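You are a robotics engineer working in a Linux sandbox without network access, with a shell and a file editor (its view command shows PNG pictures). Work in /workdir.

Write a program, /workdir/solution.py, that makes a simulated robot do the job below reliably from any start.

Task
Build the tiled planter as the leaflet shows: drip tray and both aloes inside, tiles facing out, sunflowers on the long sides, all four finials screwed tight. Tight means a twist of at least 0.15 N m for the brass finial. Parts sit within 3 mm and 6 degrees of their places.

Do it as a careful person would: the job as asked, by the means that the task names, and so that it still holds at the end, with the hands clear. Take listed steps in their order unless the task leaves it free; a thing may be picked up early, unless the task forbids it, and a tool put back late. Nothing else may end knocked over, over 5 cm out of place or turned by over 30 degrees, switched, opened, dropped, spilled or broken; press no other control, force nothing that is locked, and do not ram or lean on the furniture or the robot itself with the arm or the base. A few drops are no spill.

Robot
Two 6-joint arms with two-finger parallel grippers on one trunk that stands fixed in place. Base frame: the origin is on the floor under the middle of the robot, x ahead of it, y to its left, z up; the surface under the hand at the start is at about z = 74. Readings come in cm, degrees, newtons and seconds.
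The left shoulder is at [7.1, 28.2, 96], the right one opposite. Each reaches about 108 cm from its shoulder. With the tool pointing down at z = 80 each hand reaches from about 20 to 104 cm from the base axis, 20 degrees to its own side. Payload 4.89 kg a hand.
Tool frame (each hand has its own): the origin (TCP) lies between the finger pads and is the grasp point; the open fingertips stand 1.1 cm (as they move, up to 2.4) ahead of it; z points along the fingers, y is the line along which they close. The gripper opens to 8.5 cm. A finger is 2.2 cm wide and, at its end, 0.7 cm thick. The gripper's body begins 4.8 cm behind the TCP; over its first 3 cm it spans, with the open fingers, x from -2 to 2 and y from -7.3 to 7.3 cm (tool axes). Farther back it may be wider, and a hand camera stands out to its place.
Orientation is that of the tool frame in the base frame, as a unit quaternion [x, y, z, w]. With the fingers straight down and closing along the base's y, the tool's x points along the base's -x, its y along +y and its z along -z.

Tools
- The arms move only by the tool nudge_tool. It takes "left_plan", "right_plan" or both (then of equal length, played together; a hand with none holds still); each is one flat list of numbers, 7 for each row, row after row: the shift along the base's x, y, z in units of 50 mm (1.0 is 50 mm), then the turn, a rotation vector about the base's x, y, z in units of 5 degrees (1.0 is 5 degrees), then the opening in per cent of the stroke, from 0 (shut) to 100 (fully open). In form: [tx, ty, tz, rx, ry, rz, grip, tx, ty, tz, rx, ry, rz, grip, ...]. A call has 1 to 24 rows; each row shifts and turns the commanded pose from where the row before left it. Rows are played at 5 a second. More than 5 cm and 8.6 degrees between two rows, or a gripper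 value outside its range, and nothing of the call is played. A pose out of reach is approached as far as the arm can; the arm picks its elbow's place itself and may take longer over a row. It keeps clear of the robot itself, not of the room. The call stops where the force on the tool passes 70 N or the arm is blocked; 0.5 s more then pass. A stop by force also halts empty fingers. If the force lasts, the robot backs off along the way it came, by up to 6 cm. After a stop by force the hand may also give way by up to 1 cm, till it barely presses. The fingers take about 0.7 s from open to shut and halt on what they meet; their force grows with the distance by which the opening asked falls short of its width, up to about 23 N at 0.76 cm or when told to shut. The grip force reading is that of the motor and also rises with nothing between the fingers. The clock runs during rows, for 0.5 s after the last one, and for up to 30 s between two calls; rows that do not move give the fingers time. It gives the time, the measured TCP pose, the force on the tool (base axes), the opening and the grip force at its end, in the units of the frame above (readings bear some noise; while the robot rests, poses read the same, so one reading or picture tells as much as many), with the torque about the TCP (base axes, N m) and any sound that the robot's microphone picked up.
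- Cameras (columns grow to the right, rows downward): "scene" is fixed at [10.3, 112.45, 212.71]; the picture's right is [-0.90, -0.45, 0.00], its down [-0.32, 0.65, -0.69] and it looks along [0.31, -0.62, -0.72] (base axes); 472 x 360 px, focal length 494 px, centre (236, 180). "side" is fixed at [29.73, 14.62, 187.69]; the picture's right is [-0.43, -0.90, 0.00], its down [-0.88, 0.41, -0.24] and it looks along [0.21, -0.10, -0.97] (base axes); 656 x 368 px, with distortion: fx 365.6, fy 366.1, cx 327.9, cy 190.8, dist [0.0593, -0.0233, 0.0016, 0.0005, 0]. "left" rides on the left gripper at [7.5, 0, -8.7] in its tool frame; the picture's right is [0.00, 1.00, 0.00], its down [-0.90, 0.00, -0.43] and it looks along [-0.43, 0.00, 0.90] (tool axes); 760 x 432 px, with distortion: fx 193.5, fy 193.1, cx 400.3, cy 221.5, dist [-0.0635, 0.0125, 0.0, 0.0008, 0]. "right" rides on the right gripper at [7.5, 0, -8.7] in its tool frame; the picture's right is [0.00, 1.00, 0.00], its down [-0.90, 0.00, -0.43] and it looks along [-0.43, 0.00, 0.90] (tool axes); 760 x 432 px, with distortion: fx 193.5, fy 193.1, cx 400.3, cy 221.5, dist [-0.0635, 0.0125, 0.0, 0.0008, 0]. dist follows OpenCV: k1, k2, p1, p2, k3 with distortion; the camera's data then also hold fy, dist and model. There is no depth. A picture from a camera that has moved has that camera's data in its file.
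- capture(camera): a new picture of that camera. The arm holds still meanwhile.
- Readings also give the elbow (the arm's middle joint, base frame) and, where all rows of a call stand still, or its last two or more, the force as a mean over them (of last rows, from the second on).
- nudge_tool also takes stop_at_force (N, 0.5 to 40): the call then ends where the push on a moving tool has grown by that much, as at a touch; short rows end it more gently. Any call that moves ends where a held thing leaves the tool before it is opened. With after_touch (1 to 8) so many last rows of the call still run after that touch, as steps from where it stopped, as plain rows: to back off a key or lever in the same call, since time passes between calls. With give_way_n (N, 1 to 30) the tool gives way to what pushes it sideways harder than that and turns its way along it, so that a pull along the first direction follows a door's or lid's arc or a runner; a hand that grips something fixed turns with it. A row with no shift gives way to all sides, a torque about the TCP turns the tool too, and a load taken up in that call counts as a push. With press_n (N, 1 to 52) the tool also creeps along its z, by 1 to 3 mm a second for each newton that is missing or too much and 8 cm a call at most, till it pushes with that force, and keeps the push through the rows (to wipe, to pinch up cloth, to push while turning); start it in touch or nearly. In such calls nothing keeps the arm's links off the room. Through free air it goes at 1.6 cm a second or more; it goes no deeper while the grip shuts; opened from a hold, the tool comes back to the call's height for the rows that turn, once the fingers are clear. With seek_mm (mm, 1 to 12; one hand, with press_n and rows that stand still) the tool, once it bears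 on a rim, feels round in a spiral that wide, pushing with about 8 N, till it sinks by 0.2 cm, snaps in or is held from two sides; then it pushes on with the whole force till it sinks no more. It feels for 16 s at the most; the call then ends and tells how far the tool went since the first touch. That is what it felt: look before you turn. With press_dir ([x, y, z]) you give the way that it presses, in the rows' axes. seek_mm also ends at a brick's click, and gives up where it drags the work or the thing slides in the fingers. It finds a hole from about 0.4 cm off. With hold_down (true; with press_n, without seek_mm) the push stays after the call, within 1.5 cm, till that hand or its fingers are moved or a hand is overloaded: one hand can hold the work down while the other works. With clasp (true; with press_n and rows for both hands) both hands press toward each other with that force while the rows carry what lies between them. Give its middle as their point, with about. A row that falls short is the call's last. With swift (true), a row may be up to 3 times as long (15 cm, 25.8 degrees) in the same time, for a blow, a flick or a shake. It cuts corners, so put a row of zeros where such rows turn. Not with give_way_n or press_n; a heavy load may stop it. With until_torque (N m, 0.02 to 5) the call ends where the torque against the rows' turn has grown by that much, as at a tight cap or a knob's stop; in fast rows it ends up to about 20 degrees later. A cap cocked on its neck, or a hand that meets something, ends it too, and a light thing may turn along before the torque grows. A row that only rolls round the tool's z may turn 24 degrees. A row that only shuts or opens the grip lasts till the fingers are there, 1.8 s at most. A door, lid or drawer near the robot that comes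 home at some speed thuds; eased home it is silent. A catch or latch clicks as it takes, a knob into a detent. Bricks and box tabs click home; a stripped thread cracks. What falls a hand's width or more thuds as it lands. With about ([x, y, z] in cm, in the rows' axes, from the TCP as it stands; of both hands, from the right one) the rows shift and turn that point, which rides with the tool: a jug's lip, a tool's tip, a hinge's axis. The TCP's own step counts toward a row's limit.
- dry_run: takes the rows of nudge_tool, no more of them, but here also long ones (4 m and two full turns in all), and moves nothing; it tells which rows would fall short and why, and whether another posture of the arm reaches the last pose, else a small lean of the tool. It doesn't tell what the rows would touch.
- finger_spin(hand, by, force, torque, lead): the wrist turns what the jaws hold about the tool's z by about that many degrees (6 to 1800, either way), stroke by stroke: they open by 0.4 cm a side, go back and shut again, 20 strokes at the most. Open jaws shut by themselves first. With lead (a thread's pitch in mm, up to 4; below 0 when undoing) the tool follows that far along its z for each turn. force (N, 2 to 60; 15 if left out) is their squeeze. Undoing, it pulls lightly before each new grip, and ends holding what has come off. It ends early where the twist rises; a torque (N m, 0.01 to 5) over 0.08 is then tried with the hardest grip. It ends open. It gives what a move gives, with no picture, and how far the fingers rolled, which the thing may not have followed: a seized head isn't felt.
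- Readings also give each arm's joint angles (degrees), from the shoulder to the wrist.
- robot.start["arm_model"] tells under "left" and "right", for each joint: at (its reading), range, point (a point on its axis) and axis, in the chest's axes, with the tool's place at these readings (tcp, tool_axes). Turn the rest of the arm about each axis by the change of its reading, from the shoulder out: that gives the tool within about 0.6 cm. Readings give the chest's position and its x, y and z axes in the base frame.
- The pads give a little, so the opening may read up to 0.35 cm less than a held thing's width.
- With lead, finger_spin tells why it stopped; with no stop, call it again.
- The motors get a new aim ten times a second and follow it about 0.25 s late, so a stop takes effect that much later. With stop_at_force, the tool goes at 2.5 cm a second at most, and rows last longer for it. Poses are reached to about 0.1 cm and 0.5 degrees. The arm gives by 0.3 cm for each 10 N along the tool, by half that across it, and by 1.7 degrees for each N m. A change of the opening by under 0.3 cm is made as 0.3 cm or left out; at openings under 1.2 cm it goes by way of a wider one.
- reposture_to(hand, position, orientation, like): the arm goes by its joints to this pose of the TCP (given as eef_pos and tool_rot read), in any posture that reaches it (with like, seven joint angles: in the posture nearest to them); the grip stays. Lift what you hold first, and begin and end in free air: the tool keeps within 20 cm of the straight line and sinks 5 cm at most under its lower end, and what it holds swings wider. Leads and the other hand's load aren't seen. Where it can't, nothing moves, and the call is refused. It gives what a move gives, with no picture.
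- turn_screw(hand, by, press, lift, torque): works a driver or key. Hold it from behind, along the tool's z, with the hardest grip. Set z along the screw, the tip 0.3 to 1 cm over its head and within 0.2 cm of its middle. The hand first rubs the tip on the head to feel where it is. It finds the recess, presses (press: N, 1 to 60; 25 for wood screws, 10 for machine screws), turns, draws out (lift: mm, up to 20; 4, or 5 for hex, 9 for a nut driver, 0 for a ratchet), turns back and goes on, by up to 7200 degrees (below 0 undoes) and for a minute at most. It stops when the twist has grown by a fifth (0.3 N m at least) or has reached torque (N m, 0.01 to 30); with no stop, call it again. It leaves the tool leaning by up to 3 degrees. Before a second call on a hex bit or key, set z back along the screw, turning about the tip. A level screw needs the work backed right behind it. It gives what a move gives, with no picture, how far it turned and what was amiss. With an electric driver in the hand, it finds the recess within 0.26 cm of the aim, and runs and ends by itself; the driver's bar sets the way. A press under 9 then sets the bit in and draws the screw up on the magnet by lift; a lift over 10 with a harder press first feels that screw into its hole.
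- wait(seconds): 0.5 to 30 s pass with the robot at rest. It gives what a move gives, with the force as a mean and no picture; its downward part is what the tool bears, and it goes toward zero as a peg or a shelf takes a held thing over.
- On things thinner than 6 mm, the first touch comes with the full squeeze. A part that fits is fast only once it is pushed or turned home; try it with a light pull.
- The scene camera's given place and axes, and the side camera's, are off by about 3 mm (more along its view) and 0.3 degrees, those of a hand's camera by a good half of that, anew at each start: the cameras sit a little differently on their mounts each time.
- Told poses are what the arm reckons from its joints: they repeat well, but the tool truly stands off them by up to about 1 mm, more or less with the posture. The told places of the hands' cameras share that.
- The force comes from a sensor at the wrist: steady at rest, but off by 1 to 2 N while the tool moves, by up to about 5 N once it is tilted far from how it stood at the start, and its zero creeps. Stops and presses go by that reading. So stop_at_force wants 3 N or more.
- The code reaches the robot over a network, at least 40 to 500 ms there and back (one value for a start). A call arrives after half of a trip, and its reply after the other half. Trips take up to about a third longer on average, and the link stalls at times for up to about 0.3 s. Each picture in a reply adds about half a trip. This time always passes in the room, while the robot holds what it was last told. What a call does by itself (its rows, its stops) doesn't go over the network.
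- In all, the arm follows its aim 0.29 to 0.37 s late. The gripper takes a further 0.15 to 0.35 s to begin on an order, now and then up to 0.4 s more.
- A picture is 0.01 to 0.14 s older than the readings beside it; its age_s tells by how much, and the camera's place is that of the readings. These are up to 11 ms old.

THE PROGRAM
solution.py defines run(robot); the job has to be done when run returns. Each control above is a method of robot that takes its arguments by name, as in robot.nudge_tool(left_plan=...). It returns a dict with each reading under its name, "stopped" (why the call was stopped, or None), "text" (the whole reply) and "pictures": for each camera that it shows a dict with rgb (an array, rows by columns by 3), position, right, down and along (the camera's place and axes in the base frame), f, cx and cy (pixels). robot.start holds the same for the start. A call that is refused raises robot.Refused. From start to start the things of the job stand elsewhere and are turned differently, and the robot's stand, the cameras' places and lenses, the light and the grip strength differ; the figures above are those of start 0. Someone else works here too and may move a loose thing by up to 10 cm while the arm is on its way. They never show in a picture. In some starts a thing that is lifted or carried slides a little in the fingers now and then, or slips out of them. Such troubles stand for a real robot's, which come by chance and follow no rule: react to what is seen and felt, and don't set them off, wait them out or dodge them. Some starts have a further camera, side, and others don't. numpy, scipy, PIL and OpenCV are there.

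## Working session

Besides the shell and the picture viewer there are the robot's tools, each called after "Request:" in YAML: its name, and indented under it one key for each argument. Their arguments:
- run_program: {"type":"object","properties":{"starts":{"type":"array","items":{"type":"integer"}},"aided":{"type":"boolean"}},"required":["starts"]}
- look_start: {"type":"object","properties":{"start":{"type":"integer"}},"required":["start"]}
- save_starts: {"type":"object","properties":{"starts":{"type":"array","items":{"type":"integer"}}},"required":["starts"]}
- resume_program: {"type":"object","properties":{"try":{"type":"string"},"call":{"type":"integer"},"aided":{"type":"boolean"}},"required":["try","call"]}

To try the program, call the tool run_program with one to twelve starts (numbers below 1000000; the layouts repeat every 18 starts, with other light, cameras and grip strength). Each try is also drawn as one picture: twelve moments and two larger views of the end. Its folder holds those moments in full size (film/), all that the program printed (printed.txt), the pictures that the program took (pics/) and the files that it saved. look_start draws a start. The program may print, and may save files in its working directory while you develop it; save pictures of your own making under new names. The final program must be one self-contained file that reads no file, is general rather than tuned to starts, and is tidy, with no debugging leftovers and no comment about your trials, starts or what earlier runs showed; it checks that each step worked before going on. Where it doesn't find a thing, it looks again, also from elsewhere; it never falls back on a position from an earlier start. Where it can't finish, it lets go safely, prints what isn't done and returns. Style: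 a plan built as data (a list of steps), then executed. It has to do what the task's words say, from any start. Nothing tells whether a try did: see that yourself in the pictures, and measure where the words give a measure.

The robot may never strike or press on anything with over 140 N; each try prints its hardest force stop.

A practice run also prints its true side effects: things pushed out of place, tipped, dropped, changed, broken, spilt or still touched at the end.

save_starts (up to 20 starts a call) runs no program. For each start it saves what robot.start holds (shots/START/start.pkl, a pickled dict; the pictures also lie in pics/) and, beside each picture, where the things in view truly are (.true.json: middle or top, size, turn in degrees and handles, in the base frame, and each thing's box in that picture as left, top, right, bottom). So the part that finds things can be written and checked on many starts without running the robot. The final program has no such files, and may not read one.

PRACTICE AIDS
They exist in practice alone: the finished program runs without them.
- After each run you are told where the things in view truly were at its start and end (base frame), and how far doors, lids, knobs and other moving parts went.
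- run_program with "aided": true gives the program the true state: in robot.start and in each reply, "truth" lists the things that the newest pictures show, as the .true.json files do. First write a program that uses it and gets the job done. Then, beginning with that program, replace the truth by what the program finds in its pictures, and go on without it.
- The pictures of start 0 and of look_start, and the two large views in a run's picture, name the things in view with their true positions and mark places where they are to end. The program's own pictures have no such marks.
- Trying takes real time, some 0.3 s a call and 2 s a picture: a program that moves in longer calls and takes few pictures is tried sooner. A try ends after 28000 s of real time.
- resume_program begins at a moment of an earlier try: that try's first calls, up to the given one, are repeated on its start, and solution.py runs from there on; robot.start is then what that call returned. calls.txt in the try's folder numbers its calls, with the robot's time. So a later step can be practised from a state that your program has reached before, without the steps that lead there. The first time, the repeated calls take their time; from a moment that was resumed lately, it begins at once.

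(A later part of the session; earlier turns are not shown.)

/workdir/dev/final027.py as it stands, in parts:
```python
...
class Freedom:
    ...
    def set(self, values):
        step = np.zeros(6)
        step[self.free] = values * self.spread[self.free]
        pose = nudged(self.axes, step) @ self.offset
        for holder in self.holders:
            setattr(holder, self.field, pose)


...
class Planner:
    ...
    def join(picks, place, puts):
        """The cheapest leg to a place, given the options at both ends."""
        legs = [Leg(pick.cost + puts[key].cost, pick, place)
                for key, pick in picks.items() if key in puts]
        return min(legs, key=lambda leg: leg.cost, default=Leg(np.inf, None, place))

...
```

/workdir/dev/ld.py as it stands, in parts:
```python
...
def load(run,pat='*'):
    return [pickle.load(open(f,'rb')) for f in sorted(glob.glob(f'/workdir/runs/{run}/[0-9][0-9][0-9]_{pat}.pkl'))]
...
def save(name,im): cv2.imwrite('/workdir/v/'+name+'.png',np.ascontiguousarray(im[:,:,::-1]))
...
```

Request:
run_program:
  starts: [111,112,113,114,115,116,117,118,119,120,121,122]
  aided: false

```text
start 111: the program ran to its end; ended at 2100 s after 654 calls; force stops 0; side effects: none; picture: runs/027_start111/film.png
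truly, at the start (base frame, cm): planter base middle [86.4, 3.2, 80.1], turned -90.0 degrees; grooved post middle [104.5, 36.6, 78.1], turned 7.0 degrees; grooved post middle [94.3, 23.9, 78.1], turned -141.0 degrees; grooved post middle [67.8, 10.2, 78.1], turned -80.0 degrees; grooved post middle [76.8, 40.4, 78.1], turned 149.0 degrees; grooved post middle [82.7, 45.7, 78.1], turned -155.0 degrees; grooved post middle [93.8, 30.3, 78.1], turned -179.0 degrees; sunflower tile middle [68.7, 20.8, 78.6], turned -82.0 degrees; sunflower tile middle [76.6, 21.9, 78.6], turned -82.0 degrees; sunflower tile middle [80.6, 22.5, 78.6], turned -82.0 degrees; sunflower tile middle [88.5, 23.6, 78.6], turned -82.0 degrees; daisy tile middle [72.6, 21.4, 78.6], turned -82.0 degrees; daisy tile middle [84.5, 23.0, 78.6], turned -82.0 degrees; zinc drip tray middle [76.9, -32.7, 75.7], turned 139.0 degrees; potted aloe middle [64.6, -18.7, 80.4], turned -171.0 degrees; potted aloe middle [70.1, -2.2, 80.4], turned -103.0 degrees
truly, at the end (base frame, cm): planter base middle [77.1, 3.2, 80.1], turned -110.0 degrees; grooved post middle [75.8, 13.3, 79.9], turned -21.0 degrees; grooved post middle [84.5, 10.2, 79.9], turned 160.0 degrees; grooved post middle [78.3, -7.0, 79.9], turned -109.0 degrees; grooved post middle [69.7, -4.0, 79.9], turned 160.0 degrees; grooved post middle [81.4, 1.6, 79.9], turned 161.0 degrees; grooved post middle [72.8, 4.7, 79.9], turned 161.0 degrees; sunflower tile middle [79.9, -2.7, 80.1], turned 70.0 degrees; sunflower tile middle [74.2, 9.1, 80.1], turned -110.0 degrees; sunflower tile middle [83.0, 5.8, 80.1], turned 70.0 degrees; sunflower tile middle [71.3, 0.5, 80.1], turned -110.0 degrees; daisy tile middle [80.3, 11.7, 80.1], turned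 161.0 degrees; daisy tile middle [74.0, -5.4, 80.1], turned -19.0 degrees; zinc drip tray middle [77.1, 3.2, 77.5], turned 71.0 degrees; potted aloe middle [78.7, 7.4, 82.6], turned -56.0 degrees; potted aloe middle [75.5, -1.3, 82.6], turned -91.0 degrees
The planter is built.

start 112: the program ran to its end; ended at 2181 s after 648 calls; force stops 0; side effects: none; picture: runs/027_start112/film.png
truly, at the start (base frame, cm): planter base middle [79.4, 0.6, 80.1], turned -35.0 degrees; grooved post middle [80.7, 35.5, 78.1], turned -25.0 degrees; grooved post middle [89.1, 30.0, 78.1], turned -172.0 degrees; grooved post middle [91.0, 44.1, 78.1], turned -92.0 degrees; grooved post middle [57.5, 14.5, 78.1], turned -62.0 degrees; grooved post middle [71.3, 39.8, 78.1], turned 168.0 degrees; grooved post middle [91.4, 19.7, 78.1], turned -83.0 degrees; sunflower tile middle [66.1, 22.3, 78.6], turned -88.0 degrees; sunflower tile middle [74.1, 22.6, 78.6], turned -88.0 degrees; sunflower tile middle [78.1, 22.8, 78.6], turned -88.0 degrees; sunflower tile middle [86.1, 23.1, 78.6], turned -88.0 degrees; daisy tile middle [70.1, 22.5, 78.6], turned -88.0 degrees; daisy tile middle [82.1, 22.9, 78.6], turned -88.0 degrees; zinc drip tray middle [68.5, -38.7, 75.7], turned -52.0 degrees; potted aloe middle [61.7, -9.2, 80.4], turned -90.0 degrees; potted aloe middle [70.8, -18.6, 80.4], turned 158.0 degrees
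truly, at the end (base frame, cm): planter base middle [73.4, 3.3, 80.1], turned -35.0 degrees; grooved post middle [76.0, 7.1, 79.9], turned -33.0 degrees; grooved post middle [83.6, 1.8, 79.9], turned 146.0 degrees; grooved post middle [68.4, 12.3, 79.9], turned -123.0 degrees; grooved post middle [78.3, -5.8, 79.9], turned -35.0 degrees; grooved post middle [70.8, -0.5, 79.9], turned 145.0 degrees; grooved post middle [63.2, 4.7, 79.9], turned -124.0 degrees; sunflower tile middle [74.5, -3.1, 80.1], turned -35.0 degrees; sunflower tile middle [72.2, 9.7, 80.1], turned 145.0 degrees; sunflower tile middle [79.7, 4.5, 80.1], turned 145.0 degrees; sunflower tile middle [67.0, 2.1, 80.1], turned -35.0 degrees; daisy tile middle [65.9, 8.5, 80.1], turned -125.0 degrees; daisy tile middle [80.9, -2.1, 80.1], turned 55.0 degrees; zinc drip tray middle [73.4, 3.3, 77.5], turned -35.0 degrees; potted aloe middle [77.1, 0.6, 82.6], turned 10.0 degrees; potted aloe middle [69.6, 6.0, 82.6], turned 168.0 degrees
The planter is built.

start 113: the program ran to its end; ended at 2140 s after 702 calls; force stops 0; side effects: none; picture: runs/027_start113/film.png
truly, at the start (base frame, cm): planter base middle [74.7, -14.4, 80.1], turned 104.0 degrees; grooved post middle [86.3, 3.2, 78.1], turned 59.0 degrees; grooved post middle [71.7, 17.2, 78.1], turned -88.0 degrees; grooved post middle [48.7, 29.9, 78.1], turned -110.0 degrees; grooved post middle [69.2, 24.3, 78.1], turned -117.0 degrees; grooved post middle [59.6, 17.7, 78.1], turned -157.0 degrees; grooved post middle [70.8, 35.0, 78.1], turned 33.0 degrees; sunflower tile middle [54.9, 10.0, 78.6], turned -91.0 degrees; sunflower tile middle [62.9, 9.9, 78.6], turned -91.0 degrees; sunflower tile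 middle [66.9, 9.8, 78.6], turned -91.0 degrees; sunflower tile middle [74.9, 9.7, 78.6], turned -91.0 degrees; daisy tile middle [58.9, 9.9, 78.6], turned -91.0 degrees; daisy tile middle [70.9, 9.7, 78.6], turned -91.0 degrees; zinc drip tray middle [63.0, -40.8, 75.7], turned -90.0 degrees; potted aloe middle [53.3, -32.4, 80.4], turned -105.0 degrees; potted aloe middle [50.1, -41.2, 80.4], turned 128.0 degrees
truly, at the end (base frame, cm): planter base middle [65.4, -8.3, 80.1], turned 93.0 degrees; grooved post middle [60.2, 0.7, 79.9], turned 93.0 degrees; grooved post middle [61.3, -17.7, 79.9], turned -177.0 degrees; grooved post middle [60.8, -8.6, 79.9], turned -87.0 degrees; grooved post middle [69.9, -8.0, 79.9], turned -87.0 degrees; grooved post middle [70.5, -17.1, 79.9], turned -86.0 degrees; grooved post middle [69.5, 1.1, 79.9], turned 2.0 degrees; sunflower tile middle [61.0, -13.2, 80.1], turned -87.0 degrees; sunflower tile middle [69.7, -3.5, 80.1], turned 92.0 degrees; sunflower tile middle [70.1, -12.5, 80.1], turned 93.0 degrees; sunflower tile middle [60.5, -4.0, 80.1], turned -87.0 degrees; daisy tile middle [65.0, 0.9, 80.1], turned -177.0 degrees; daisy tile middle [66.0, -17.4, 80.1], turned 3.0 degrees; zinc drip tray middle [65.3, -8.2, 77.5], turned -87.0 degrees; potted aloe middle [65.6, -13.0, 82.6], turned -131.0 degrees; potted aloe middle [65.2, -3.7, 82.6], turned 176.0 degrees
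The planter is built.

start 114: the program ran to its end; ended at 2115 s after 683 calls; force stops 0; side effects: none; picture: runs/027_start114/film.png
truly, at the start (base frame, cm): planter base middle [67.4, 3.4, 80.1], turned -94.0 degrees; grooved post middle [50.0, 46.7, 78.1], turned -46.0 degrees; grooved post middle [50.5, 40.6, 78.1], turned 174.0 degrees; grooved post middle [54.8, 12.0, 78.1], turned -171.0 degrees; grooved post middle [54.1, 17.2, 78.1], turned 41.0 degrees; grooved post middle [69.4, 43.1, 78.1], turned 27.0 degrees; grooved post middle [60.3, 37.4, 78.1], turned -40.0 degrees; sunflower tile middle [53.4, 24.7, 78.6], turned -89.0 degrees; sunflower tile middle [61.4, 24.8, 78.6], turned -89.0 degrees; sunflower tile middle [65.4, 24.8, 78.6], turned -89.0 degrees; sunflower tile middle [73.4, 24.9, 78.6], turned -89.0 degrees; daisy tile middle [57.4, 24.7, 78.6], turned -89.0 degrees; daisy tile middle [69.4, 24.9, 78.6], turned -89.0 degrees; zinc drip tray middle [58.9, -29.9, 75.7], turned 7.0 degrees; potted aloe middle [47.6, -14.6, 80.4], turned 110.0 degrees; potted aloe middle [64.5, -41.0, 80.4], turned 177.0 degrees
truly, at the end (base frame, cm): planter base middle [67.2, 3.4, 80.1], turned -94.0 degrees; grooved post middle [63.3, 12.9, 79.9], turned -94.0 degrees; grooved post middle [72.5, 12.2, 79.9], turned 86.0 degrees; grooved post middle [71.1, -6.0, 79.9], turned 85.0 degrees; grooved post middle [61.9, -5.3, 79.9], turned 86.0 degrees; grooved post middle [62.6, 3.8, 79.9], turned -4.0 degrees; grooved post middle [71.7, 3.1, 79.9], turned -94.0 degrees; sunflower tile middle [63.0, 8.4, 80.1], turned -94.0 degrees; sunflower tile middle [62.3, -0.8, 80.1], turned -95.0 degrees; sunflower tile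 middle [72.1, 7.5, 80.1], turned 86.0 degrees; sunflower tile middle [71.4, -1.5, 80.1], turned 86.0 degrees; daisy tile middle [67.8, 12.5, 80.1], turned 177.0 degrees; daisy tile middle [66.5, -5.6, 80.1], turned -4.0 degrees; zinc drip tray middle [67.2, 3.4, 77.5], turned 86.0 degrees; potted aloe middle [67.0, -1.1, 82.6], turned 62.0 degrees; potted aloe middle [67.5, 8.0, 82.6], turned -37.0 degrees
The planter is built.

start 115: the program ran to its end; ended at 2138 s after 659 calls; force stops 0; side effects: none; picture: runs/027_start115/film.png
truly, at the start (base frame, cm): planter base middle [66.0, -10.4, 80.1], turned 178.0 degrees; grooved post middle [57.8, 16.4, 78.1], turned -21.0 degrees; grooved post middle [58.2, 1.5, 78.1], turned -155.0 degrees; grooved post middle [86.4, -1.4, 78.1], turned 92.0 degrees; grooved post middle [63.5, 42.7, 78.1], turned -14.0 degrees; grooved post middle [81.0, 32.3, 78.1], turned -18.0 degrees; grooved post middle [74.7, 33.3, 78.1], turned 134.0 degrees; sunflower tile middle [65.7, 22.9, 78.6], turned -89.0 degrees; sunflower tile middle [73.7, 23.1, 78.6], turned -89.0 degrees; sunflower tile middle [77.7, 23.2, 78.6], turned -89.0 degrees; sunflower tile middle [85.7, 23.4, 78.6], turned -89.0 degrees; daisy tile middle [69.7, 23.0, 78.6], turned -89.0 degrees; daisy tile middle [81.7, 23.3, 78.6], turned -89.0 degrees; zinc drip tray middle [66.7, -27.9, 75.7], turned 84.0 degrees; potted aloe middle [57.0, -22.1, 80.4], turned -93.0 degrees; potted aloe middle [58.8, -42.2, 80.4], turned -100.0 degrees
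truly, at the end (base frame, cm): planter base middle [64.4, -8.9, 80.1], turned 178.0 degrees; grooved post middle [73.4, -13.9, 79.9], turned -2.0 degrees; grooved post middle [73.8, -4.7, 79.9], turned 178.0 degrees; grooved post middle [55.1, -13.2, 79.9], turned 88.0 degrees; grooved post middle [55.4, -4.0, 79.9], turned -2.0 degrees; grooved post middle [64.5, -4.3, 79.9], turned -1.0 degrees; grooved post middle [64.3, -13.5, 79.9], turned 88.0 degrees; sunflower tile middle [69.2, -4.5, 80.1], turned 177.0 degrees; sunflower tile middle [60.0, -4.2, 80.1], turned 178.0 degrees; sunflower tile middle [68.9, -13.7, 80.1], turned -3.0 degrees; sunflower tile middle [59.7, -13.3, 80.1], turned -2.0 degrees; daisy tile middle [73.6, -9.2, 80.1], turned 88.0 degrees; daisy tile middle [55.2, -8.5, 80.1], turned -92.0 degrees; zinc drip tray middle [64.4, -8.9, 77.5], turned 178.0 degrees; potted aloe middle [68.9, -9.1, 82.6], turned -39.0 degrees; potted aloe middle [59.9, -8.8, 82.6], turned 35.0 degrees
fit post 2 of 6: the right arm was stopped: it fell short of its aim
screw on finial 1 of 4: the finial slipped out of the fingers
The planter is built.

start 116: the program ran to its end; ended at 2140 s after 724 calls; force stops 0; side effects: none; picture: runs/027_start116/film.png
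truly, at the start (base frame, cm): planter base middle [64.7, -13.8, 80.1], turned -161.0 degrees; grooved post middle [48.4, 3.3, 78.1], turned -121.0 degrees; grooved post middle [77.1, 34.4, 78.1], turned 153.0 degrees; grooved post middle [55.8, 21.4, 78.1], turned 99.0 degrees; grooved post middle [70.8, 22.5, 78.1], turned -131.0 degrees; grooved post middle [51.9, 34.3, 78.1], turned -160.0 degrees; grooved post middle [67.4, 30.3, 78.1], turned 10.0 degrees; sunflower tile middle [62.5, 14.3, 78.6], turned -91.0 degrees; sunflower tile middle [70.5, 14.2, 78.6], turned -91.0 degrees; sunflower tile middle [74.5, 14.1, 78.6], turned -91.0 degrees; sunflower tile middle [82.5, 14.0, 78.6], turned -91.0 degrees; daisy tile middle [66.5, 14.3, 78.6], turned -91.0 degrees; daisy tile middle [78.5, 14.1, 78.6], turned -91.0 degrees; zinc drip tray middle [60.6, -37.0, 75.7], turned -90.0 degrees; potted aloe middle [52.8, -51.5, 80.4], turned -31.0 degrees; potted aloe middle [52.3, -40.3, 80.4], turned 92.0 degrees
truly, at the end (base frame, cm): planter base middle [66.0, -12.5, 80.1], turned -141.0 degrees; grooved post middle [61.8, -21.8, 79.9], turned -141.0 degrees; grooved post middle [76.0, -10.3, 79.9], turned 129.0 degrees; grooved post middle [68.9, -16.0, 79.9], turned 38.0 degrees; grooved post middle [55.9, -14.6, 79.9], turned -141.0 degrees; grooved post middle [70.3, -3.1, 79.9], turned 131.0 degrees; grooved post middle [63.1, -8.9, 79.9], turned -52.0 degrees; sunflower tile middle [65.4, -18.9, 80.1], turned 39.0 degrees; sunflower tile middle [72.5, -13.2, 80.1], turned 39.0 degrees; sunflower tile middle [59.6, -11.7, 80.1], turned -142.0 degrees; sunflower tile middle [66.8, -6.1, 80.1], turned -141.0 degrees; daisy tile middle [58.7, -18.1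, 80.1], turned -51.0 degrees; daisy tile middle [73.2, -6.7, 80.1], turned 129.0 degrees; zinc drip tray middle [66.1, -12.5, 77.5], turned -141.0 degrees; potted aloe middle [62.4, -15.3, 82.6], turned -21.0 degrees; potted aloe middle [69.7, -9.6, 82.6], turned -48.0 degrees
fit aloe 1 of 2: the aloe slipped out of the fingers
fit daisy tile 2 of 2: the daisy tile slipped out of the fingers
fit daisy tile 2 of 2: the daisy tile slipped out of the fingers
The planter is built.

start 117: the program ran to its end; ended at 2177 s after 658 calls; force stops 0; side effects: none; picture: runs/027_start117/film.png
truly, at the start (base frame, cm): planter base middle [67.7, -3.5, 80.1], turned -88.0 degrees; grooved post middle [65.7, 31.9, 78.1], turned -124.0 degrees; grooved post middle [87.0, 22.3, 78.1], turned -175.0 degrees; grooved post middle [79.0, 8.2, 78.1], turned -53.0 degrees; grooved post middle [56.1, 1.3, 78.1], turned -22.0 degrees; grooved post middle [72.0, 32.1, 78.1], turned -178.0 degrees; grooved post middle [47.5, 13.7, 78.1], turned -19.0 degrees; sunflower tile middle [57.4, 16.1, 78.6], turned -68.0 degrees; sunflower tile middle [64.8, 19.2, 78.6], turned -68.0 degrees; sunflower tile middle [68.5, 20.7, 78.6], turned -68.0 degrees; sunflower tile middle [75.9, 23.7, 78.6], turned -68.0 degrees; daisy tile middle [61.1, 17.7, 78.6], turned -68.0 degrees; daisy tile middle [72.2, 22.2, 78.6], turned -68.0 degrees; zinc drip tray middle [68.1, -21.8, 75.7], turned 6.0 degrees; potted aloe middle [48.8, 5.3, 80.4], turned 150.0 degrees; potted aloe middle [55.5, -34.0, 80.4], turned -151.0 degrees
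truly, at the end (base frame, cm): planter base middle [67.6, -3.4, 80.1], turned -88.0 degrees; grooved post middle [62.7, 5.6, 79.9], turned -88.0 degrees; grooved post middle [72.2, -3.3, 79.9], turned -179.0 degrees; grooved post middle [63.4, -12.7, 79.9], turned -88.0 degrees; grooved post middle [72.5, -12.4, 79.9], turned -88.0 degrees; grooved post middle [71.9, 5.9, 79.9], turned -178.0 degrees; grooved post middle [63.0, -3.6, 79.9], turned 2.0 degrees; sunflower tile middle [72.3, -7.8, 80.1], turned 92.0 degrees; sunflower tile middle [72.0, 1.4, 80.1], turned 92.0 degrees; sunflower tile middle [63.2, -8.1, 80.1], turned -88.0 degrees; sunflower tile middle [62.9, 1.0, 80.1], turned -88.0 degrees; daisy tile middle [67.9, -12.5, 80.1], turned 2.0 degrees; daisy tile middle [67.3, 5.7, 80.1], turned -178.0 degrees; zinc drip tray middle [67.6, -3.3, 77.5], turned -89.0 degrees; potted aloe middle [67.9, -8.0, 82.6], turned -149.0 degrees; potted aloe middle [67.6, 1.1, 82.6], turned -15.0 degrees
The planter is built.

start 118: the program ran to its end; ended at 2015 s after 610 calls; force stops 0; side effects: none; picture: runs/027_start118/film.png
truly, at the start (base frame, cm): planter base middle [76.2, 3.5, 80.1], turned 11.0 degrees; grooved post middle [62.8, 42.5, 78.1], turned -125.0 degrees; grooved post middle [75.7, 41.5, 78.1], turned -140.0 degrees; grooved post middle [80.1, 30.4, 78.1], turned 3.0 degrees; grooved post middle [87.3, 38.4, 78.1], turned 85.0 degrees; grooved post middle [87.0, 29.5, 78.1], turned 86.0 degrees; grooved post middle [86.4, 45.4, 78.1], turned 86.0 degrees; sunflower tile middle [65.2, 22.9, 78.6], turned -95.0 degrees; sunflower tile middle [73.2, 22.1, 78.6], turned -95.0 degrees; sunflower tile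 middle [77.2, 21.7, 78.6], turned -95.0 degrees; sunflower tile middle [85.1, 21.0, 78.6], turned -95.0 degrees; daisy tile middle [69.2, 22.5, 78.6], turned -95.0 degrees; daisy tile middle [81.2, 21.3, 78.6], turned -95.0 degrees; zinc drip tray middle [73.1, -22.2, 75.7], turned -86.0 degrees; potted aloe middle [55.8, 7.8, 80.4], turned -17.0 degrees; potted aloe middle [60.7, -21.0, 80.4], turned 81.0 degrees
truly, at the end (base frame, cm): planter base middle [74.7, 6.4, 80.1], turned 11.0 degrees; grooved post middle [82.8, 12.6, 79.9], turned -168.0 degrees; grooved post middle [73.8, 10.9, 79.9], turned -169.0 degrees; grooved post middle [66.6, 0.0, 79.9], turned 12.0 degrees; grooved post middle [75.6, 1.9, 79.9], turned 101.0 degrees; grooved post middle [64.8, 9.1, 79.9], turned 102.0 degrees; grooved post middle [84.5, 3.7, 79.9], turned 101.0 degrees; sunflower tile middle [69.3, 10.0, 80.1], turned -169.0 degrees; sunflower tile middle [71.1, 1.0, 80.1], turned 12.0 degrees; sunflower tile middle [80.1, 2.8, 80.1], turned 11.0 degrees; sunflower tile middle [78.3, 11.8, 80.1], turned -169.0 degrees; daisy tile middle [65.6, 4.7, 80.1], turned -78.0 degrees; daisy tile middle [83.7, 8.2, 80.1], turned 101.0 degrees; zinc drip tray middle [74.6, 6.4, 77.5], turned 11.0 degrees; potted aloe middle [70.2, 5.4, 82.6], turned 99.0 degrees; potted aloe middle [79.2, 7.2, 82.6], turned 107.0 degrees
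The planter is built.

start 119: the program ran to its end; ended at 2088 s after 677 calls; force stops 0; side effects: none; picture: runs/027_start119/film.png
truly, at the start (base frame, cm): planter base middle [80.4, -5.0, 80.1], turned 95.0 degrees; grooved post middle [57.7, 31.1, 78.1], turned -65.0 degrees; grooved post middle [88.4, 24.6, 78.1], turned -60.0 degrees; grooved post middle [77.5, 40.4, 78.1], turned 10.0 degrees; grooved post middle [81.0, 26.0, 78.1], turned -129.0 degrees; grooved post middle [57.6, 7.4, 78.1], turned 85.0 degrees; grooved post middle [78.4, 35.6, 78.1], turned -171.0 degrees; sunflower tile middle [56.2, 17.3, 78.6], turned -88.0 degrees; sunflower tile middle [64.2, 17.6, 78.6], turned -88.0 degrees; sunflower tile middle [68.2, 17.8, 78.6], turned -88.0 degrees; sunflower tile middle [76.2, 18.1, 78.6], turned -88.0 degrees; daisy tile middle [60.2, 17.4, 78.6], turned -88.0 degrees; daisy tile middle [72.2, 17.9, 78.6], turned -88.0 degrees; zinc drip tray middle [67.1, -29.7, 75.7], turned -87.0 degrees; potted aloe middle [64.2, -46.4, 80.4], turned -38.0 degrees; potted aloe middle [55.1, -23.8, 80.4], turned 141.0 degrees
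truly, at the end (base frame, cm): planter base middle [75.6, -0.3, 80.1], turned 66.0 degrees; grooved post middle [71.4, 1.5, 79.9], turned -114.0 degrees; grooved post middle [79.8, -2.2, 79.9], turned -115.0 degrees; grooved post middle [75.1, 9.9, 79.9], turned -24.0 degrees; grooved post middle [67.6, -6.8, 79.9], turned -113.0 degrees; grooved post middle [76.1, -10.5, 79.9], turned 66.0 degrees; grooved post middle [83.5, 6.2, 79.9], turned -112.0 degrees; sunflower tile middle [69.5, -2.6, 80.1], turned -115.0 degrees; sunflower tile middle [78.0, -6.4, 80.1], turned 66.0 degrees; sunflower tile middle [81.7, 2.0, 80.1], turned 66.0 degrees; sunflower tile middle [73.3, 5.7, 80.1], turned -114.0 degrees; daisy tile middle [71.8, -8.6, 80.1], turned -23.0 degrees; daisy tile middle [79.2, 8.0, 80.1], turned 156.0 degrees; zinc drip tray middle [75.7, -0.3, 77.5], turned -114.0 degrees; potted aloe middle [77.5, 3.9, 82.6], turned 87.0 degrees; potted aloe middle [73.8, -4.6, 82.6], turned 87.0 degrees
The planter is built.

start 120: the program ran to its end; ended at 2281 s after 680 calls; force stops 0; side effects: none; picture: runs/027_start120/film.png
truly, at the start (base frame, cm): planter base middle [76.6, 3.0, 80.1], turned -93.0 degrees; grooved post middle [73.9, 32.3, 78.1], turned 87.0 degrees; grooved post middle [65.6, 40.7, 78.1], turned 83.0 degrees; grooved post middle [63.9, 47.2, 78.1], turned -16.0 degrees; grooved post middle [57.5, 31.4, 78.1], turned 110.0 degrees; grooved post middle [62.6, 8.3, 78.1], turned 180.0 degrees; grooved post middle [60.5, 24.8, 78.1], turned 155.0 degrees; sunflower tile middle [67.0, 24.3, 78.6], turned -92.0 degrees; sunflower tile middle [75.0, 24.0, 78.6], turned -92.0 degrees; sunflower tile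 middle [79.0, 23.9, 78.6], turned -92.0 degrees; sunflower tile middle [87.0, 23.6, 78.6], turned -92.0 degrees; daisy tile middle [71.0, 24.1, 78.6], turned -92.0 degrees; daisy tile middle [83.0, 23.7, 78.6], turned -92.0 degrees; zinc drip tray middle [72.6, -22.6, 75.7], turned -113.0 degrees; potted aloe middle [59.9, -19.3, 80.4], turned -48.0 degrees; potted aloe middle [61.4, -28.5, 80.4], turned -25.0 degrees
truly, at the end (base frame, cm): planter base middle [76.1, 4.5, 80.1], turned -103.0 degrees; grooved post middle [80.5, 3.4, 79.9], turned 77.0 degrees; grooved post middle [82.7, 12.3, 79.9], turned 76.0 degrees; grooved post middle [73.8, 14.5, 79.9], turned -13.0 degrees; grooved post middle [71.7, 5.5, 79.9], turned 77.0 degrees; grooved post middle [78.5, -5.5, 79.9], turned 167.0 degrees; grooved post middle [69.5, -3.4, 79.9], turned 168.0 degrees; sunflower tile middle [72.8, 10.0, 80.1], turned -103.0 degrees; sunflower tile middle [70.6, 1.2, 80.1], turned -103.0 degrees; sunflower tile middle [79.5, -1.0, 80.1], turned 77.0 degrees; sunflower tile middle [81.6, 7.8, 80.1], turned 77.0 degrees; daisy tile middle [74.0, -4.4, 80.1], turned -13.0 degrees; daisy tile middle [78.3, 13.4, 80.1], turned 166.0 degrees; zinc drip tray middle [76.2, 4.5, 77.5], turned -104.0 degrees; potted aloe middle [75.2, -0.1, 82.6], turned 30.0 degrees; potted aloe middle [77.3, 9.1, 82.6], turned 109.0 degrees
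The planter is built.

start 121: the program ran to its end; ended at 2189 s after 726 calls; force stops 0; side effects: none; picture: runs/027_start121/film.png
truly, at the start (base frame, cm): planter base middle [75.3, -9.3, 80.1], turned -82.0 degrees; grooved post middle [51.3, 26.6, 78.1], turned -125.0 degrees; grooved post middle [81.1, 25.4, 78.1], turned -12.0 degrees; grooved post middle [77.8, 6.2, 78.1], turned 23.0 degrees; grooved post middle [64.2, 21.9, 78.1], turned 21.0 degrees; grooved post middle [56.1, 34.4, 78.1], turned 138.0 degrees; grooved post middle [50.3, 11.5, 78.1], turned 71.0 degrees; sunflower tile middle [55.5, 13.5, 78.6], turned -90.0 degrees; sunflower tile middle [63.5, 13.5, 78.6], turned -90.0 degrees; sunflower tile middle [67.5, 13.5, 78.6], turned -90.0 degrees; sunflower tile middle [75.5, 13.5, 78.6], turned -90.0 degrees; daisy tile middle [59.5, 13.5, 78.6], turned -90.0 degrees; daisy tile middle [71.5, 13.5, 78.6], turned -90.0 degrees; zinc drip tray middle [60.3, -38.5, 75.7], turned -102.0 degrees; potted aloe middle [48.8, -19.5, 80.4], turned 145.0 degrees; potted aloe middle [62.2, -16.4, 80.4], turned 173.0 degrees
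truly, at the end (base frame, cm): planter base middle [66.2, -4.9, 80.1], turned -43.0 degrees; grooved post middle [63.1, -8.1, 79.9], turned -132.0 degrees; grooved post middle [62.7, 4.8, 79.9], turned -44.0 degrees; grooved post middle [69.8, -14.4, 79.9], turned 46.0 degrees; grooved post middle [69.4, -1.5, 79.9], turned -44.0 degrees; grooved post middle [56.4, -1.8, 79.9], turned 47.0 degrees; grooved post middle [76.1, -7.8, 79.9], turned 44.0 degrees; sunflower tile middle [59.8, -5.0, 80.1], turned -43.0 degrees; sunflower tile middle [66.4, -11.3, 80.1], turned -44.0 degrees; sunflower tile middle [66.0, 1.7, 80.1], turned 137.0 degrees; sunflower tile middle [72.8, -4.6, 80.1], turned 137.0 degrees; daisy tile middle [72.9, -11.2, 80.1], turned 47.0 degrees; daisy tile middle [59.6, 1.5, 80.1], turned -133.0 degrees; zinc drip tray middle [66.2, -4.8, 77.5], turned -43.0 degrees; potted aloe middle [63.0, -1.7, 82.6], turned -154.0 degrees; potted aloe middle [69.6, -8.0, 82.6], turned 10.0 degrees
screw on finial 4 of 4: the finial slipped out of the fingers
The planter is built.

start 122: the program ran to its end; ended at 2092 s after 588 calls; force stops 0; side effects: none; picture: runs/027_start122/film.png
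truly, at the start (base frame, cm): planter base middle [78.0, -12.4, 80.1], turned -104.0 degrees; grooved post middle [59.7, -1.2, 78.1], turned -159.0 degrees; grooved post middle [60.6, 26.8, 78.1], turned -168.0 degrees; grooved post middle [88.8, 4.8, 78.1], turned 145.0 degrees; grooved post middle [65.3, 18.7, 78.1], turned 36.0 degrees; grooved post middle [65.3, 34.6, 78.1], turned -35.0 degrees; grooved post middle [89.0, 14.9, 78.1], turned 2.0 degrees; sunflower tile middle [60.3, 6.4, 78.6], turned -91.0 degrees; sunflower tile middle [68.3, 6.2, 78.6], turned -91.0 degrees; sunflower tile middle [72.3, 6.2, 78.6], turned -91.0 degrees; sunflower tile middle [80.3, 6.0, 78.6], turned -91.0 degrees; daisy tile middle [64.3, 6.3, 78.6], turned -91.0 degrees; daisy tile middle [76.3, 6.1, 78.6], turned -91.0 degrees; zinc drip tray middle [65.0, -43.0, 75.7], turned -91.0 degrees; potted aloe middle [59.1, -17.4, 80.4], turned 63.0 degrees; potted aloe middle [56.2, -33.0, 80.4], turned -85.0 degrees
truly, at the end (base frame, cm): planter base middle [67.3, -12.2, 80.1], turned -133.0 degrees; grooved post middle [64.4, -22.1, 79.9], turned 137.0 degrees; grooved post middle [70.6, -15.3, 79.9], turned 137.0 degrees; grooved post middle [70.1, -2.4, 79.9], turned 137.0 degrees; grooved post middle [57.7, -15.9, 79.9], turned 48.0 degrees; grooved post middle [64.0, -9.1, 79.9], turned -43.0 degrees; grooved post middle [76.8, -8.6, 79.9], turned -42.0 degrees; sunflower tile middle [67.4, -18.7, 80.1], turned 48.0 degrees; sunflower tile middle [60.9, -12.5, 80.1], turned -132.0 degrees; sunflower tile middle [73.8, -11.9, 80.1], turned 47.0 degrees; sunflower tile middle [67.0, -5.8, 80.1], turned -133.0 degrees; daisy tile middle [61.0, -19.0, 80.1],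 turned -42.0 degrees; daisy tile middle [73.5, -5.4, 80.1], turned 137.0 degrees; zinc drip tray middle [67.2, -12.3, 77.5], turned -132.0 degrees; potted aloe middle [70.4, -8.9, 82.6], turned 65.0 degrees; potted aloe middle [64.2, -15.7, 82.6], turned -67.0 degrees
The planter is built.
```

```bash
cd /workdir; md5sum solution.py dev/final027.py runs/027_start111/solution.py
cat > /tmp/e27.py <<'E'
import numpy as np
# base; posts; sunflowers; daisies; tray; aloes  (x,y,yaw) as told at the end of each try
D={
111:"77.1 3.2 -110;75.8 13.3 -21,84.5 10.2 160,78.3 -7.0 -109,69.7 -4.0 160,81.4 1.6 161,72.8 4.7 161;79.9 -2.7 70,74.2 9.1 -110,83.0 5.8 70,71.3 0.5 -110;80.3 11.7 161,74.0 -5.4 -19;77.1 3.2 71;78.7 7.4 0,75.5 -1.3 0",
112:"73.4 3.3 -35;76.0 7.1 -33,83.6 1.8 146,68.4 12.3 -123,78.3 -5.8 -35,70.8 -0.5 145,63.2 4.7 -124;74.5 -3.1 -35,72.2 9.7 145,79.7 4.5 145,67.0 2.1 -35;65.9 8.5 -125,80.9 -2.1 55;73.4 3.3 -35;77.1 0.6 0,69.6 6.0 0",
113:"65.4 -8.3 93;60.2 0.7 93,61.3 -17.7 -177,60.8 -8.6 -87,69.9 -8.0 -87,70.5 -17.1 -86,69.5 1.1 2;61.0 -13.2 -87,69.7 -3.5 92,70.1 -12.5 93,60.5 -4.0 -87;65.0 0.9 -177,66.0 -17.4 3;65.3 -8.2 -87;65.6 -13.0 0,65.2 -3.7 0",
114:"67.2 3.4 -94;63.3 12.9 -94,72.5 12.2 86,71.1 -6.0 85,61.9 -5.3 86,62.6 3.8 -4,71.7 3.1 -94;63.0 8.4 -94,62.3 -0.8 -95,72.1 7.5 86,71.4 -1.5 86;67.8 12.5 177,66.5 -5.6 -4;67.2 3.4 86;67.0 -1.1 0,67.5 8.0 0",
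115:"64.4 -8.9 178;73.4 -13.9 -2,73.8 -4.7 178,55.1 -13.2 88,55.4 -4.0 -2,64.5 -4.3 -1,64.3 -13.5 88;69.2 -4.5 177,60.0 -4.2 178,68.9 -13.7 -3,59.7 -13.3 -2;73.6 -9.2 88,55.2 -8.5 -92;64.4 -8.9 178;68.9 -9.1 0,59.9 -8.8 0",
116:"66.0 -12.5 -141;61.8 -21.8 -141,76.0 -10.3 129,68.9 -16.0 38,55.9 -14.6 -141,70.3 -3.1 131,63.1 -8.9 -52;65.4 -18.9 39,72.5 -13.2 39,59.6 -11.7 -142,66.8 -6.1 -141;58.7 -18.1 -51,73.2 -6.7 129;66.1 -12.5 -141;62.4 -15.3 0,69.7 -9.6 0",
117:"67.6 -3.4 -88;62.7 5.6 -88,72.2 -3.3 -179,63.4 -12.7 -88,72.5 -12.4 -88,71.9 5.9 -178,63.0 -3.6 2;72.3 -7.8 92,72.0 1.4 92,63.2 -8.1 -88,62.9 1.0 -88;67.9 -12.5 2,67.3 5.7 -178;67.6 -3.3 -89;67.9 -8.0 0,67.6 1.1 0",
118:"74.7 6.4 11;82.8 12.6 -168,73.8 10.9 -169,66.6 0.0 12,75.6 1.9 101,64.8 9.1 102,84.5 3.7 101;69.3 10.0 -169,71.1 1.0 12,80.1 2.8 11,78.3 11.8 -169;65.6 4.7 -78,83.7 8.2 101;74.6 6.4 11;70.2 5.4 0,79.2 7.2 0",
119:"75.6 -0.3 66;71.4 1.5 -114,79.8 -2.2 -115,75.1 9.9 -24,67.6 -6.8 -113,76.1 -10.5 66,83.5 6.2 -112;69.5 -2.6 -115,78.0 -6.4 66,81.7 2.0 66,73.3 5.7 -114;71.8 -8.6 -23,79.2 8.0 156;75.7 -0.3 -114;77.5 3.9 0,73.8 -4.6 0",
120:"76.1 4.5 -103;80.5 3.4 77,82.7 12.3 76,73.8 14.5 -13,71.7 5.5 77,78.5 -5.5 167,69.5 -3.4 168;72.8 10.0 -103,70.6 1.2 -103,79.5 -1.0 77,81.6 7.8 77;74.0 -4.4 -13,78.3 13.4 166;76.2 4.5 -104;75.2 -0.1 0,77.3 9.1 0",
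121:"66.2 -4.9 -43;63.1 -8.1 -132,62.7 4.8 -44,69.8 -14.4 46,69.4 -1.5 -44,56.4 -1.8 47,76.1 -7.8 44;59.8 -5.0 -43,66.4 -11.3 -44,66.0 1.7 137,72.8 -4.6 137;72.9 -11.2 47,59.6 1.5 -133;66.2 -4.8 -43;63.0 -1.7 0,69.6 -8.0 0",
122:"67.3 -12.2 -133;64.4 -22.1 137,70.6 -15.3 137,70.1 -2.4 137,57.7 -15.9 48,64.0 -9.1 -43,76.8 -8.6 -42;67.4 -18.7 48,60.9 -12.5 -132,73.8 -11.9 47,67.0 -5.8 -133;61.0 -19.0 -42,73.5 -5.4 137;67.2 -12.3 -132;70.4 -8.9 0,64.2 -15.7 0"}
RX,RY=9.15,4.573
S=[('post',[(i*RX,j*RY) for i in(-1,0,1) for j in(-1,1)]),('sun',[(i*RX/2,j*RY) for i in(-1,1) for j in(-1,1)]),('daisy',[(-RX,0),(RX,0)]),('tray',[(0,0)]),('aloe',[(-4.6,0),(4.6,0)])]
for s,t in D.items():
    g=[np.array([p.split() for p in x.split(',')],float) for x in t.split(';')]; b=g[0][0]; a=np.radians(b[2]); R=np.array([[np.cos(a),np.sin(a)],[-np.sin(a),np.cos(a)]]); out=[]
    for (k,Q),P in zip(S,g[1:]):
        L=(P[:,:2]-b[:2])@R.T; Q=np.array(Q); i=np.linalg.norm(L[:,None]-Q,axis=2).argmin(1); assert len(set(i))==len(Q)
        e=np.linalg.norm(L-Q[i],axis=1).max(); dy=P[:,2]-b[2]
        if k=='sun': dy=(dy-(90+90*np.sign(Q[i,1]))+180)%360-180
        elif k=='daisy': dy=(dy-90*np.sign(Q[i,0])+180)%360-180
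        else: dy=(dy+45)%90-45
        out.append('%s %.1fmm%s'%(k,10*e,'' if k=='aloe' else ' %.0f°'%abs(dy).max()))
    print(s,' | '.join(out))
E
python3 /tmp/e27.py; head -3 runs/027_start115/calls.txt | cut -c1-250; for s in $(seq 111 122); do echo -n "$s:$(grep -c 'torque asked' runs/027_start$s/calls.txt) "; done
python3 - <<'E'
import glob,numpy as np,cv2
from PIL import Image
T=[]
for s in range(111,123):
    im=np.array(Image.open(sorted(glob.glob(f'/workdir/runs/027_start{s}/film/*.png'))[-1]).convert('RGB'))
    im=cv2.resize(im[110:290,210:450],None,fx=5/3,fy=5/3,interpolation=cv2.INTER_CUBIC); cv2.putText(im,str(s),(5,22),0,0.8,(255,0,0),2); T.append(im)
Image.fromarray(np.vstack([np.hstack(T[i:i+4]) for i in range(0,12,4)])).save('/workdir/v/ends27.png')
E
```

```text
f30754c38e43f3a6bc9f833e949f943b  solution.py
f30754c38e43f3a6bc9f833e949f943b  dev/final027.py
f30754c38e43f3a6bc9f833e949f943b  runs/027_start111/solution.py
111 post 1.7mm 1° | sun 1.7mm 0° | daisy 1.2mm 1° | tray 0.0mm 1° | aloe 1.8mm
112 post 1.3mm 2° | sun 1.1mm 0° | daisy 1.5mm 0° | tray 0.0mm 0° | aloe 0.9mm
113 post 1.8mm 1° | sun 1.7mm 1° | daisy 1.3mm 0° | tray 1.4mm 0° | aloe 1.1mm
114 post 1.5mm 1° | sun 1.5mm 1° | daisy 1.4mm 1° | tray 0.0mm 0° | aloe 1.5mm
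115 post 1.1mm 1° | sun 1.1mm 1° | daisy 1.0mm 0° | tray 0.0mm 0° | aloe 1.1mm
116 post 1.5mm 2° | sun 1.3mm 1° | daisy 2.5mm 0° | tray 1.0mm 0° | aloe 1.3mm
117 post 0.7mm 1° | sun 0.7mm 0° | daisy 0.5mm 0° | tray 1.0mm 1° | aloe 1.9mm
118 post 1.7mm 1° | sun 0.4mm 1° | daisy 1.3mm 1° | tray 1.0mm 0° | aloe 1.2mm
119 post 1.0mm 2° | sun 1.0mm 1° | daisy 1.4mm 1° | tray 1.0mm 0° | aloe 1.2mm
120 post 1.2mm 1° | sun 1.3mm 0° | daisy 1.4mm 1° | tray 1.0mm 1° | aloe 2.0mm
121 post 2.0mm 3° | sun 1.5mm 1° | daisy 1.8mm 0° | tray 1.0mm 0° | aloe 1.8mm
122 post 1.3mm 1° | sun 1.3mm 1° | daisy 1.2mm 1° | tray 1.4mm 1° | aloe 1.4mm
1 1.4 s nudge_tool
2 2.9 s nudge_tool
3 5.2 s nudge_tool
111:0 112:0 113:0 114:0 115:0 116:0 117:0 118:0 119:0 120:0 121:0 122:0 
```

View /workdir/v/ends27.png

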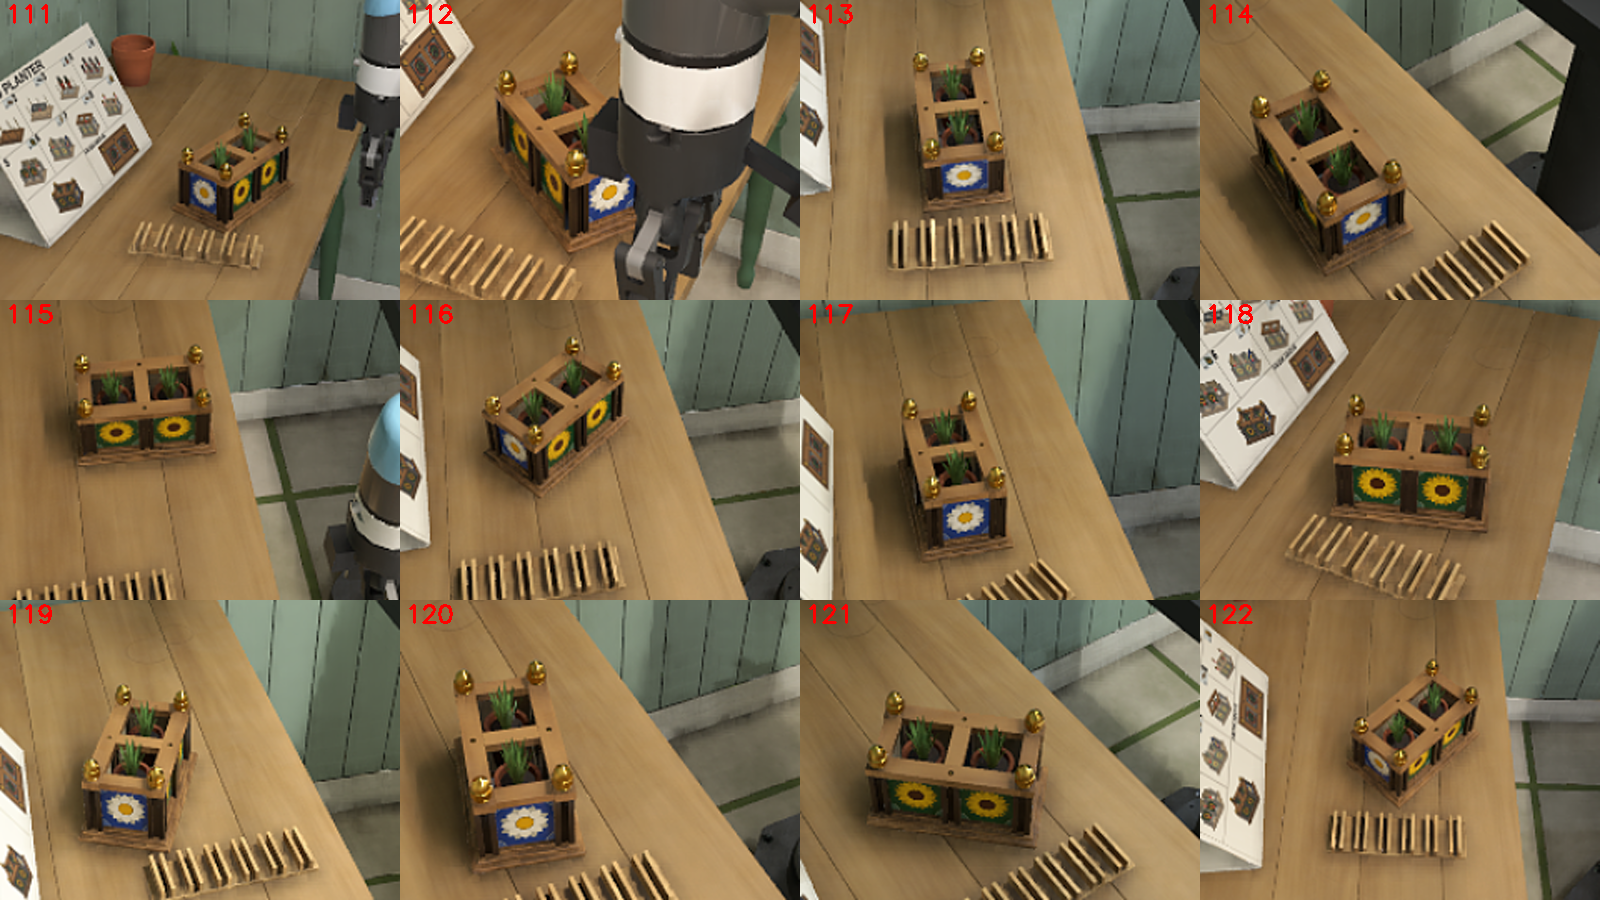

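```bash
cd /workdir; for s in $(seq 111 122); do echo -n "$s:$(grep -c 'finger_spin' runs/027_start$s/calls.txt) "; done; echo; grep -v "nudge_tool$\|capture$\|finger_spin$" runs/027_start115/calls.txt | head -5 | cut -c1-200; python3 - <<'E'
import glob,json,numpy as np,cv2
from PIL import Image
key=lambda s:int(s.split('/')[-1].split('_')[0])
fs=sorted(glob.glob('/workdir/runs/027_start112/pics/*.png'),key=key)
calls=[l.split() for l in open('/workdir/runs/027_start112/calls.txt')]
ends=[int(a[0]) for a,b in zip(calls,calls[1:]) if a[3]=='finger_spin' and b[3]!='finger_spin']
T=[]
for e in ends:
    f=next(f for f in fs if key(f)>e); im=np.ascontiguousarray(np.array(Image.open(f).convert('RGB'))[40:400,200:600]); cv2.putText(im,'112 '+str(key(f)),(5,22),0,0.8,(255,0,0),2); T.append(im)
Image.fromarray(np.hstack(T)).save('/workdir/v/f112.png')
fs=sorted(glob.glob('/workdir/runs/027_start115/pics/*.png'),key=key)
for f in fs:
    if 170<key(f)<260:
        j=json.load(open(f[:-4]+'.json')); print(f.split('/')[-1][:-4],np.round(j['position']).astype(int).tolist(),np.round(j['along'],1).tolist(),end=' | ')
E
```

```text
111:16 112:16 113:14 114:15 115:16 116:16 117:16 118:14 119:15 120:16 121:16 122:15 
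172_right [59, -20, 98] [0.0, 0.4, -0.9] | 175_right [71, -9, 97] [-0.4, 0.0, -0.9] | 178_right [60, 3, 97] [-0.0, -0.4, -0.9] | 180_right [48, -9, 97] [0.4, -0.0, -0.9] | 184_right [60, -10, 103] [0.1, -0.1, -1.0] | 197_right [59, -20, 98] [0.0, 0.4, -0.9] | 199_right [71, -9, 97] [-0.4, 0.0, -0.9] | 202_right [60, 2, 97] [-0.0, -0.4, -0.9] | 204_right [48, -9, 97] [0.4, -0.0, -0.9] | 208_right [51, -2, 95] [0.4, 0.2, -0.9] | 216_right [66, -5, 105] [0.4, -0.0, -0.9] | 226_right [66, -5, 98] [0.4, -0.0, -0.9] | 228_right [53, 18, 96] [0.2, -0.1, -1.0] | 237_right [68, -14, 107] [0.2, -0.0, -1.0] | 249_right [78, -24, 97] [-0.2, 0.4, -0.9] | 253_left [74, 35, 94] [0.4, -0.1, -0.9] | 
```

View /workdir/v/f112.png

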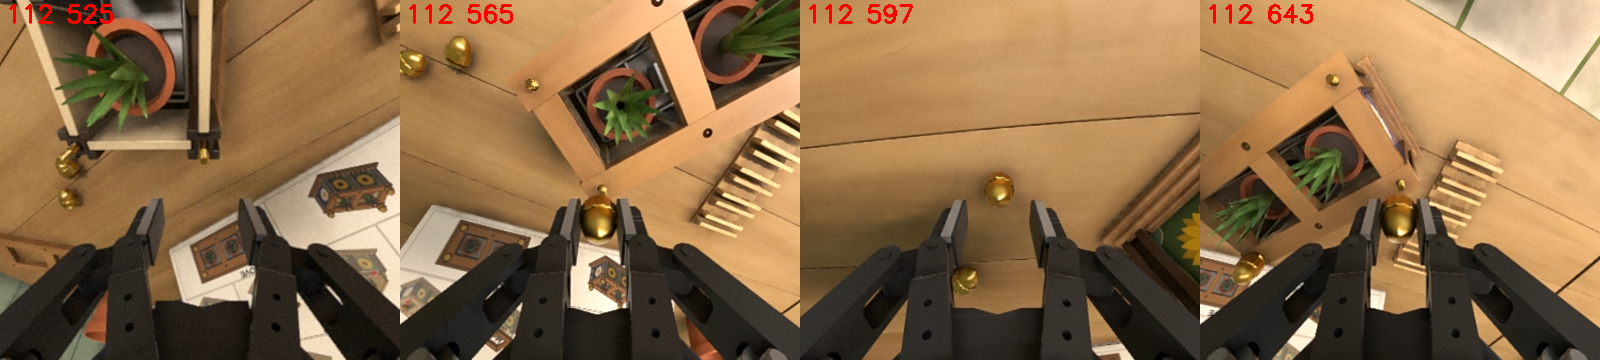

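```bash
cd /workdir && md5sum solution.py dev/final027.py && ls runs/027_start112 && ls runs/027_start112/pics | tail -12 && tail -30 runs/027_start112/printed.txt && tail -15 runs/027_start112/calls.txt
```

```text
f30754c38e43f3a6bc9f833e949f943b  solution.py
f30754c38e43f3a6bc9f833e949f943b  dev/final027.py
calls.txt
film
film.png
pics
printed.txt
solution.py
662_right.json
662_right.png
671_right.json
671_right.png
673_right.json
673_right.png
685_right.json
685_right.png
693_right.json
693_right.png
708_right.json
708_right.png
The planter is built.
634 1977.7 s nudge_tool
635 1979.1 s nudge_tool
636 1982.1 s nudge_tool
637 1985.5 s nudge_tool
638 1987.1 s nudge_tool
639 2042.2 s finger_spin
640 2098.0 s finger_spin
641 2154.6 s finger_spin
642 2168.2 s finger_spin
643 2170.0 s nudge_tool
644 2171.7 s nudge_tool
645 2173.6 s nudge_tool
646 2173.9 s capture
647 2175.9 s nudge_tool
648 2180.6 s nudge_tool
```

```bash
cd /workdir && python3 -c "
from PIL import Image
import glob
f=sorted(glob.glob('runs/027_start112/pics/*.png'))[-6:]
print(f)
W=Image.new('RGB',(1520,1296))
for i,p in enumerate(f):
    W.paste(Image.open(p).convert('RGB').resize((760,432)),((i%2)*760,(i//2)*432))
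W.save('v/f112_last.png')
"
```

```text
['runs/027_start112/pics/662_right.png', 'runs/027_start112/pics/671_right.png', 'runs/027_start112/pics/673_right.png', 'runs/027_start112/pics/685_right.png', 'runs/027_start112/pics/693_right.png', 'runs/027_start112/pics/708_right.png']
```

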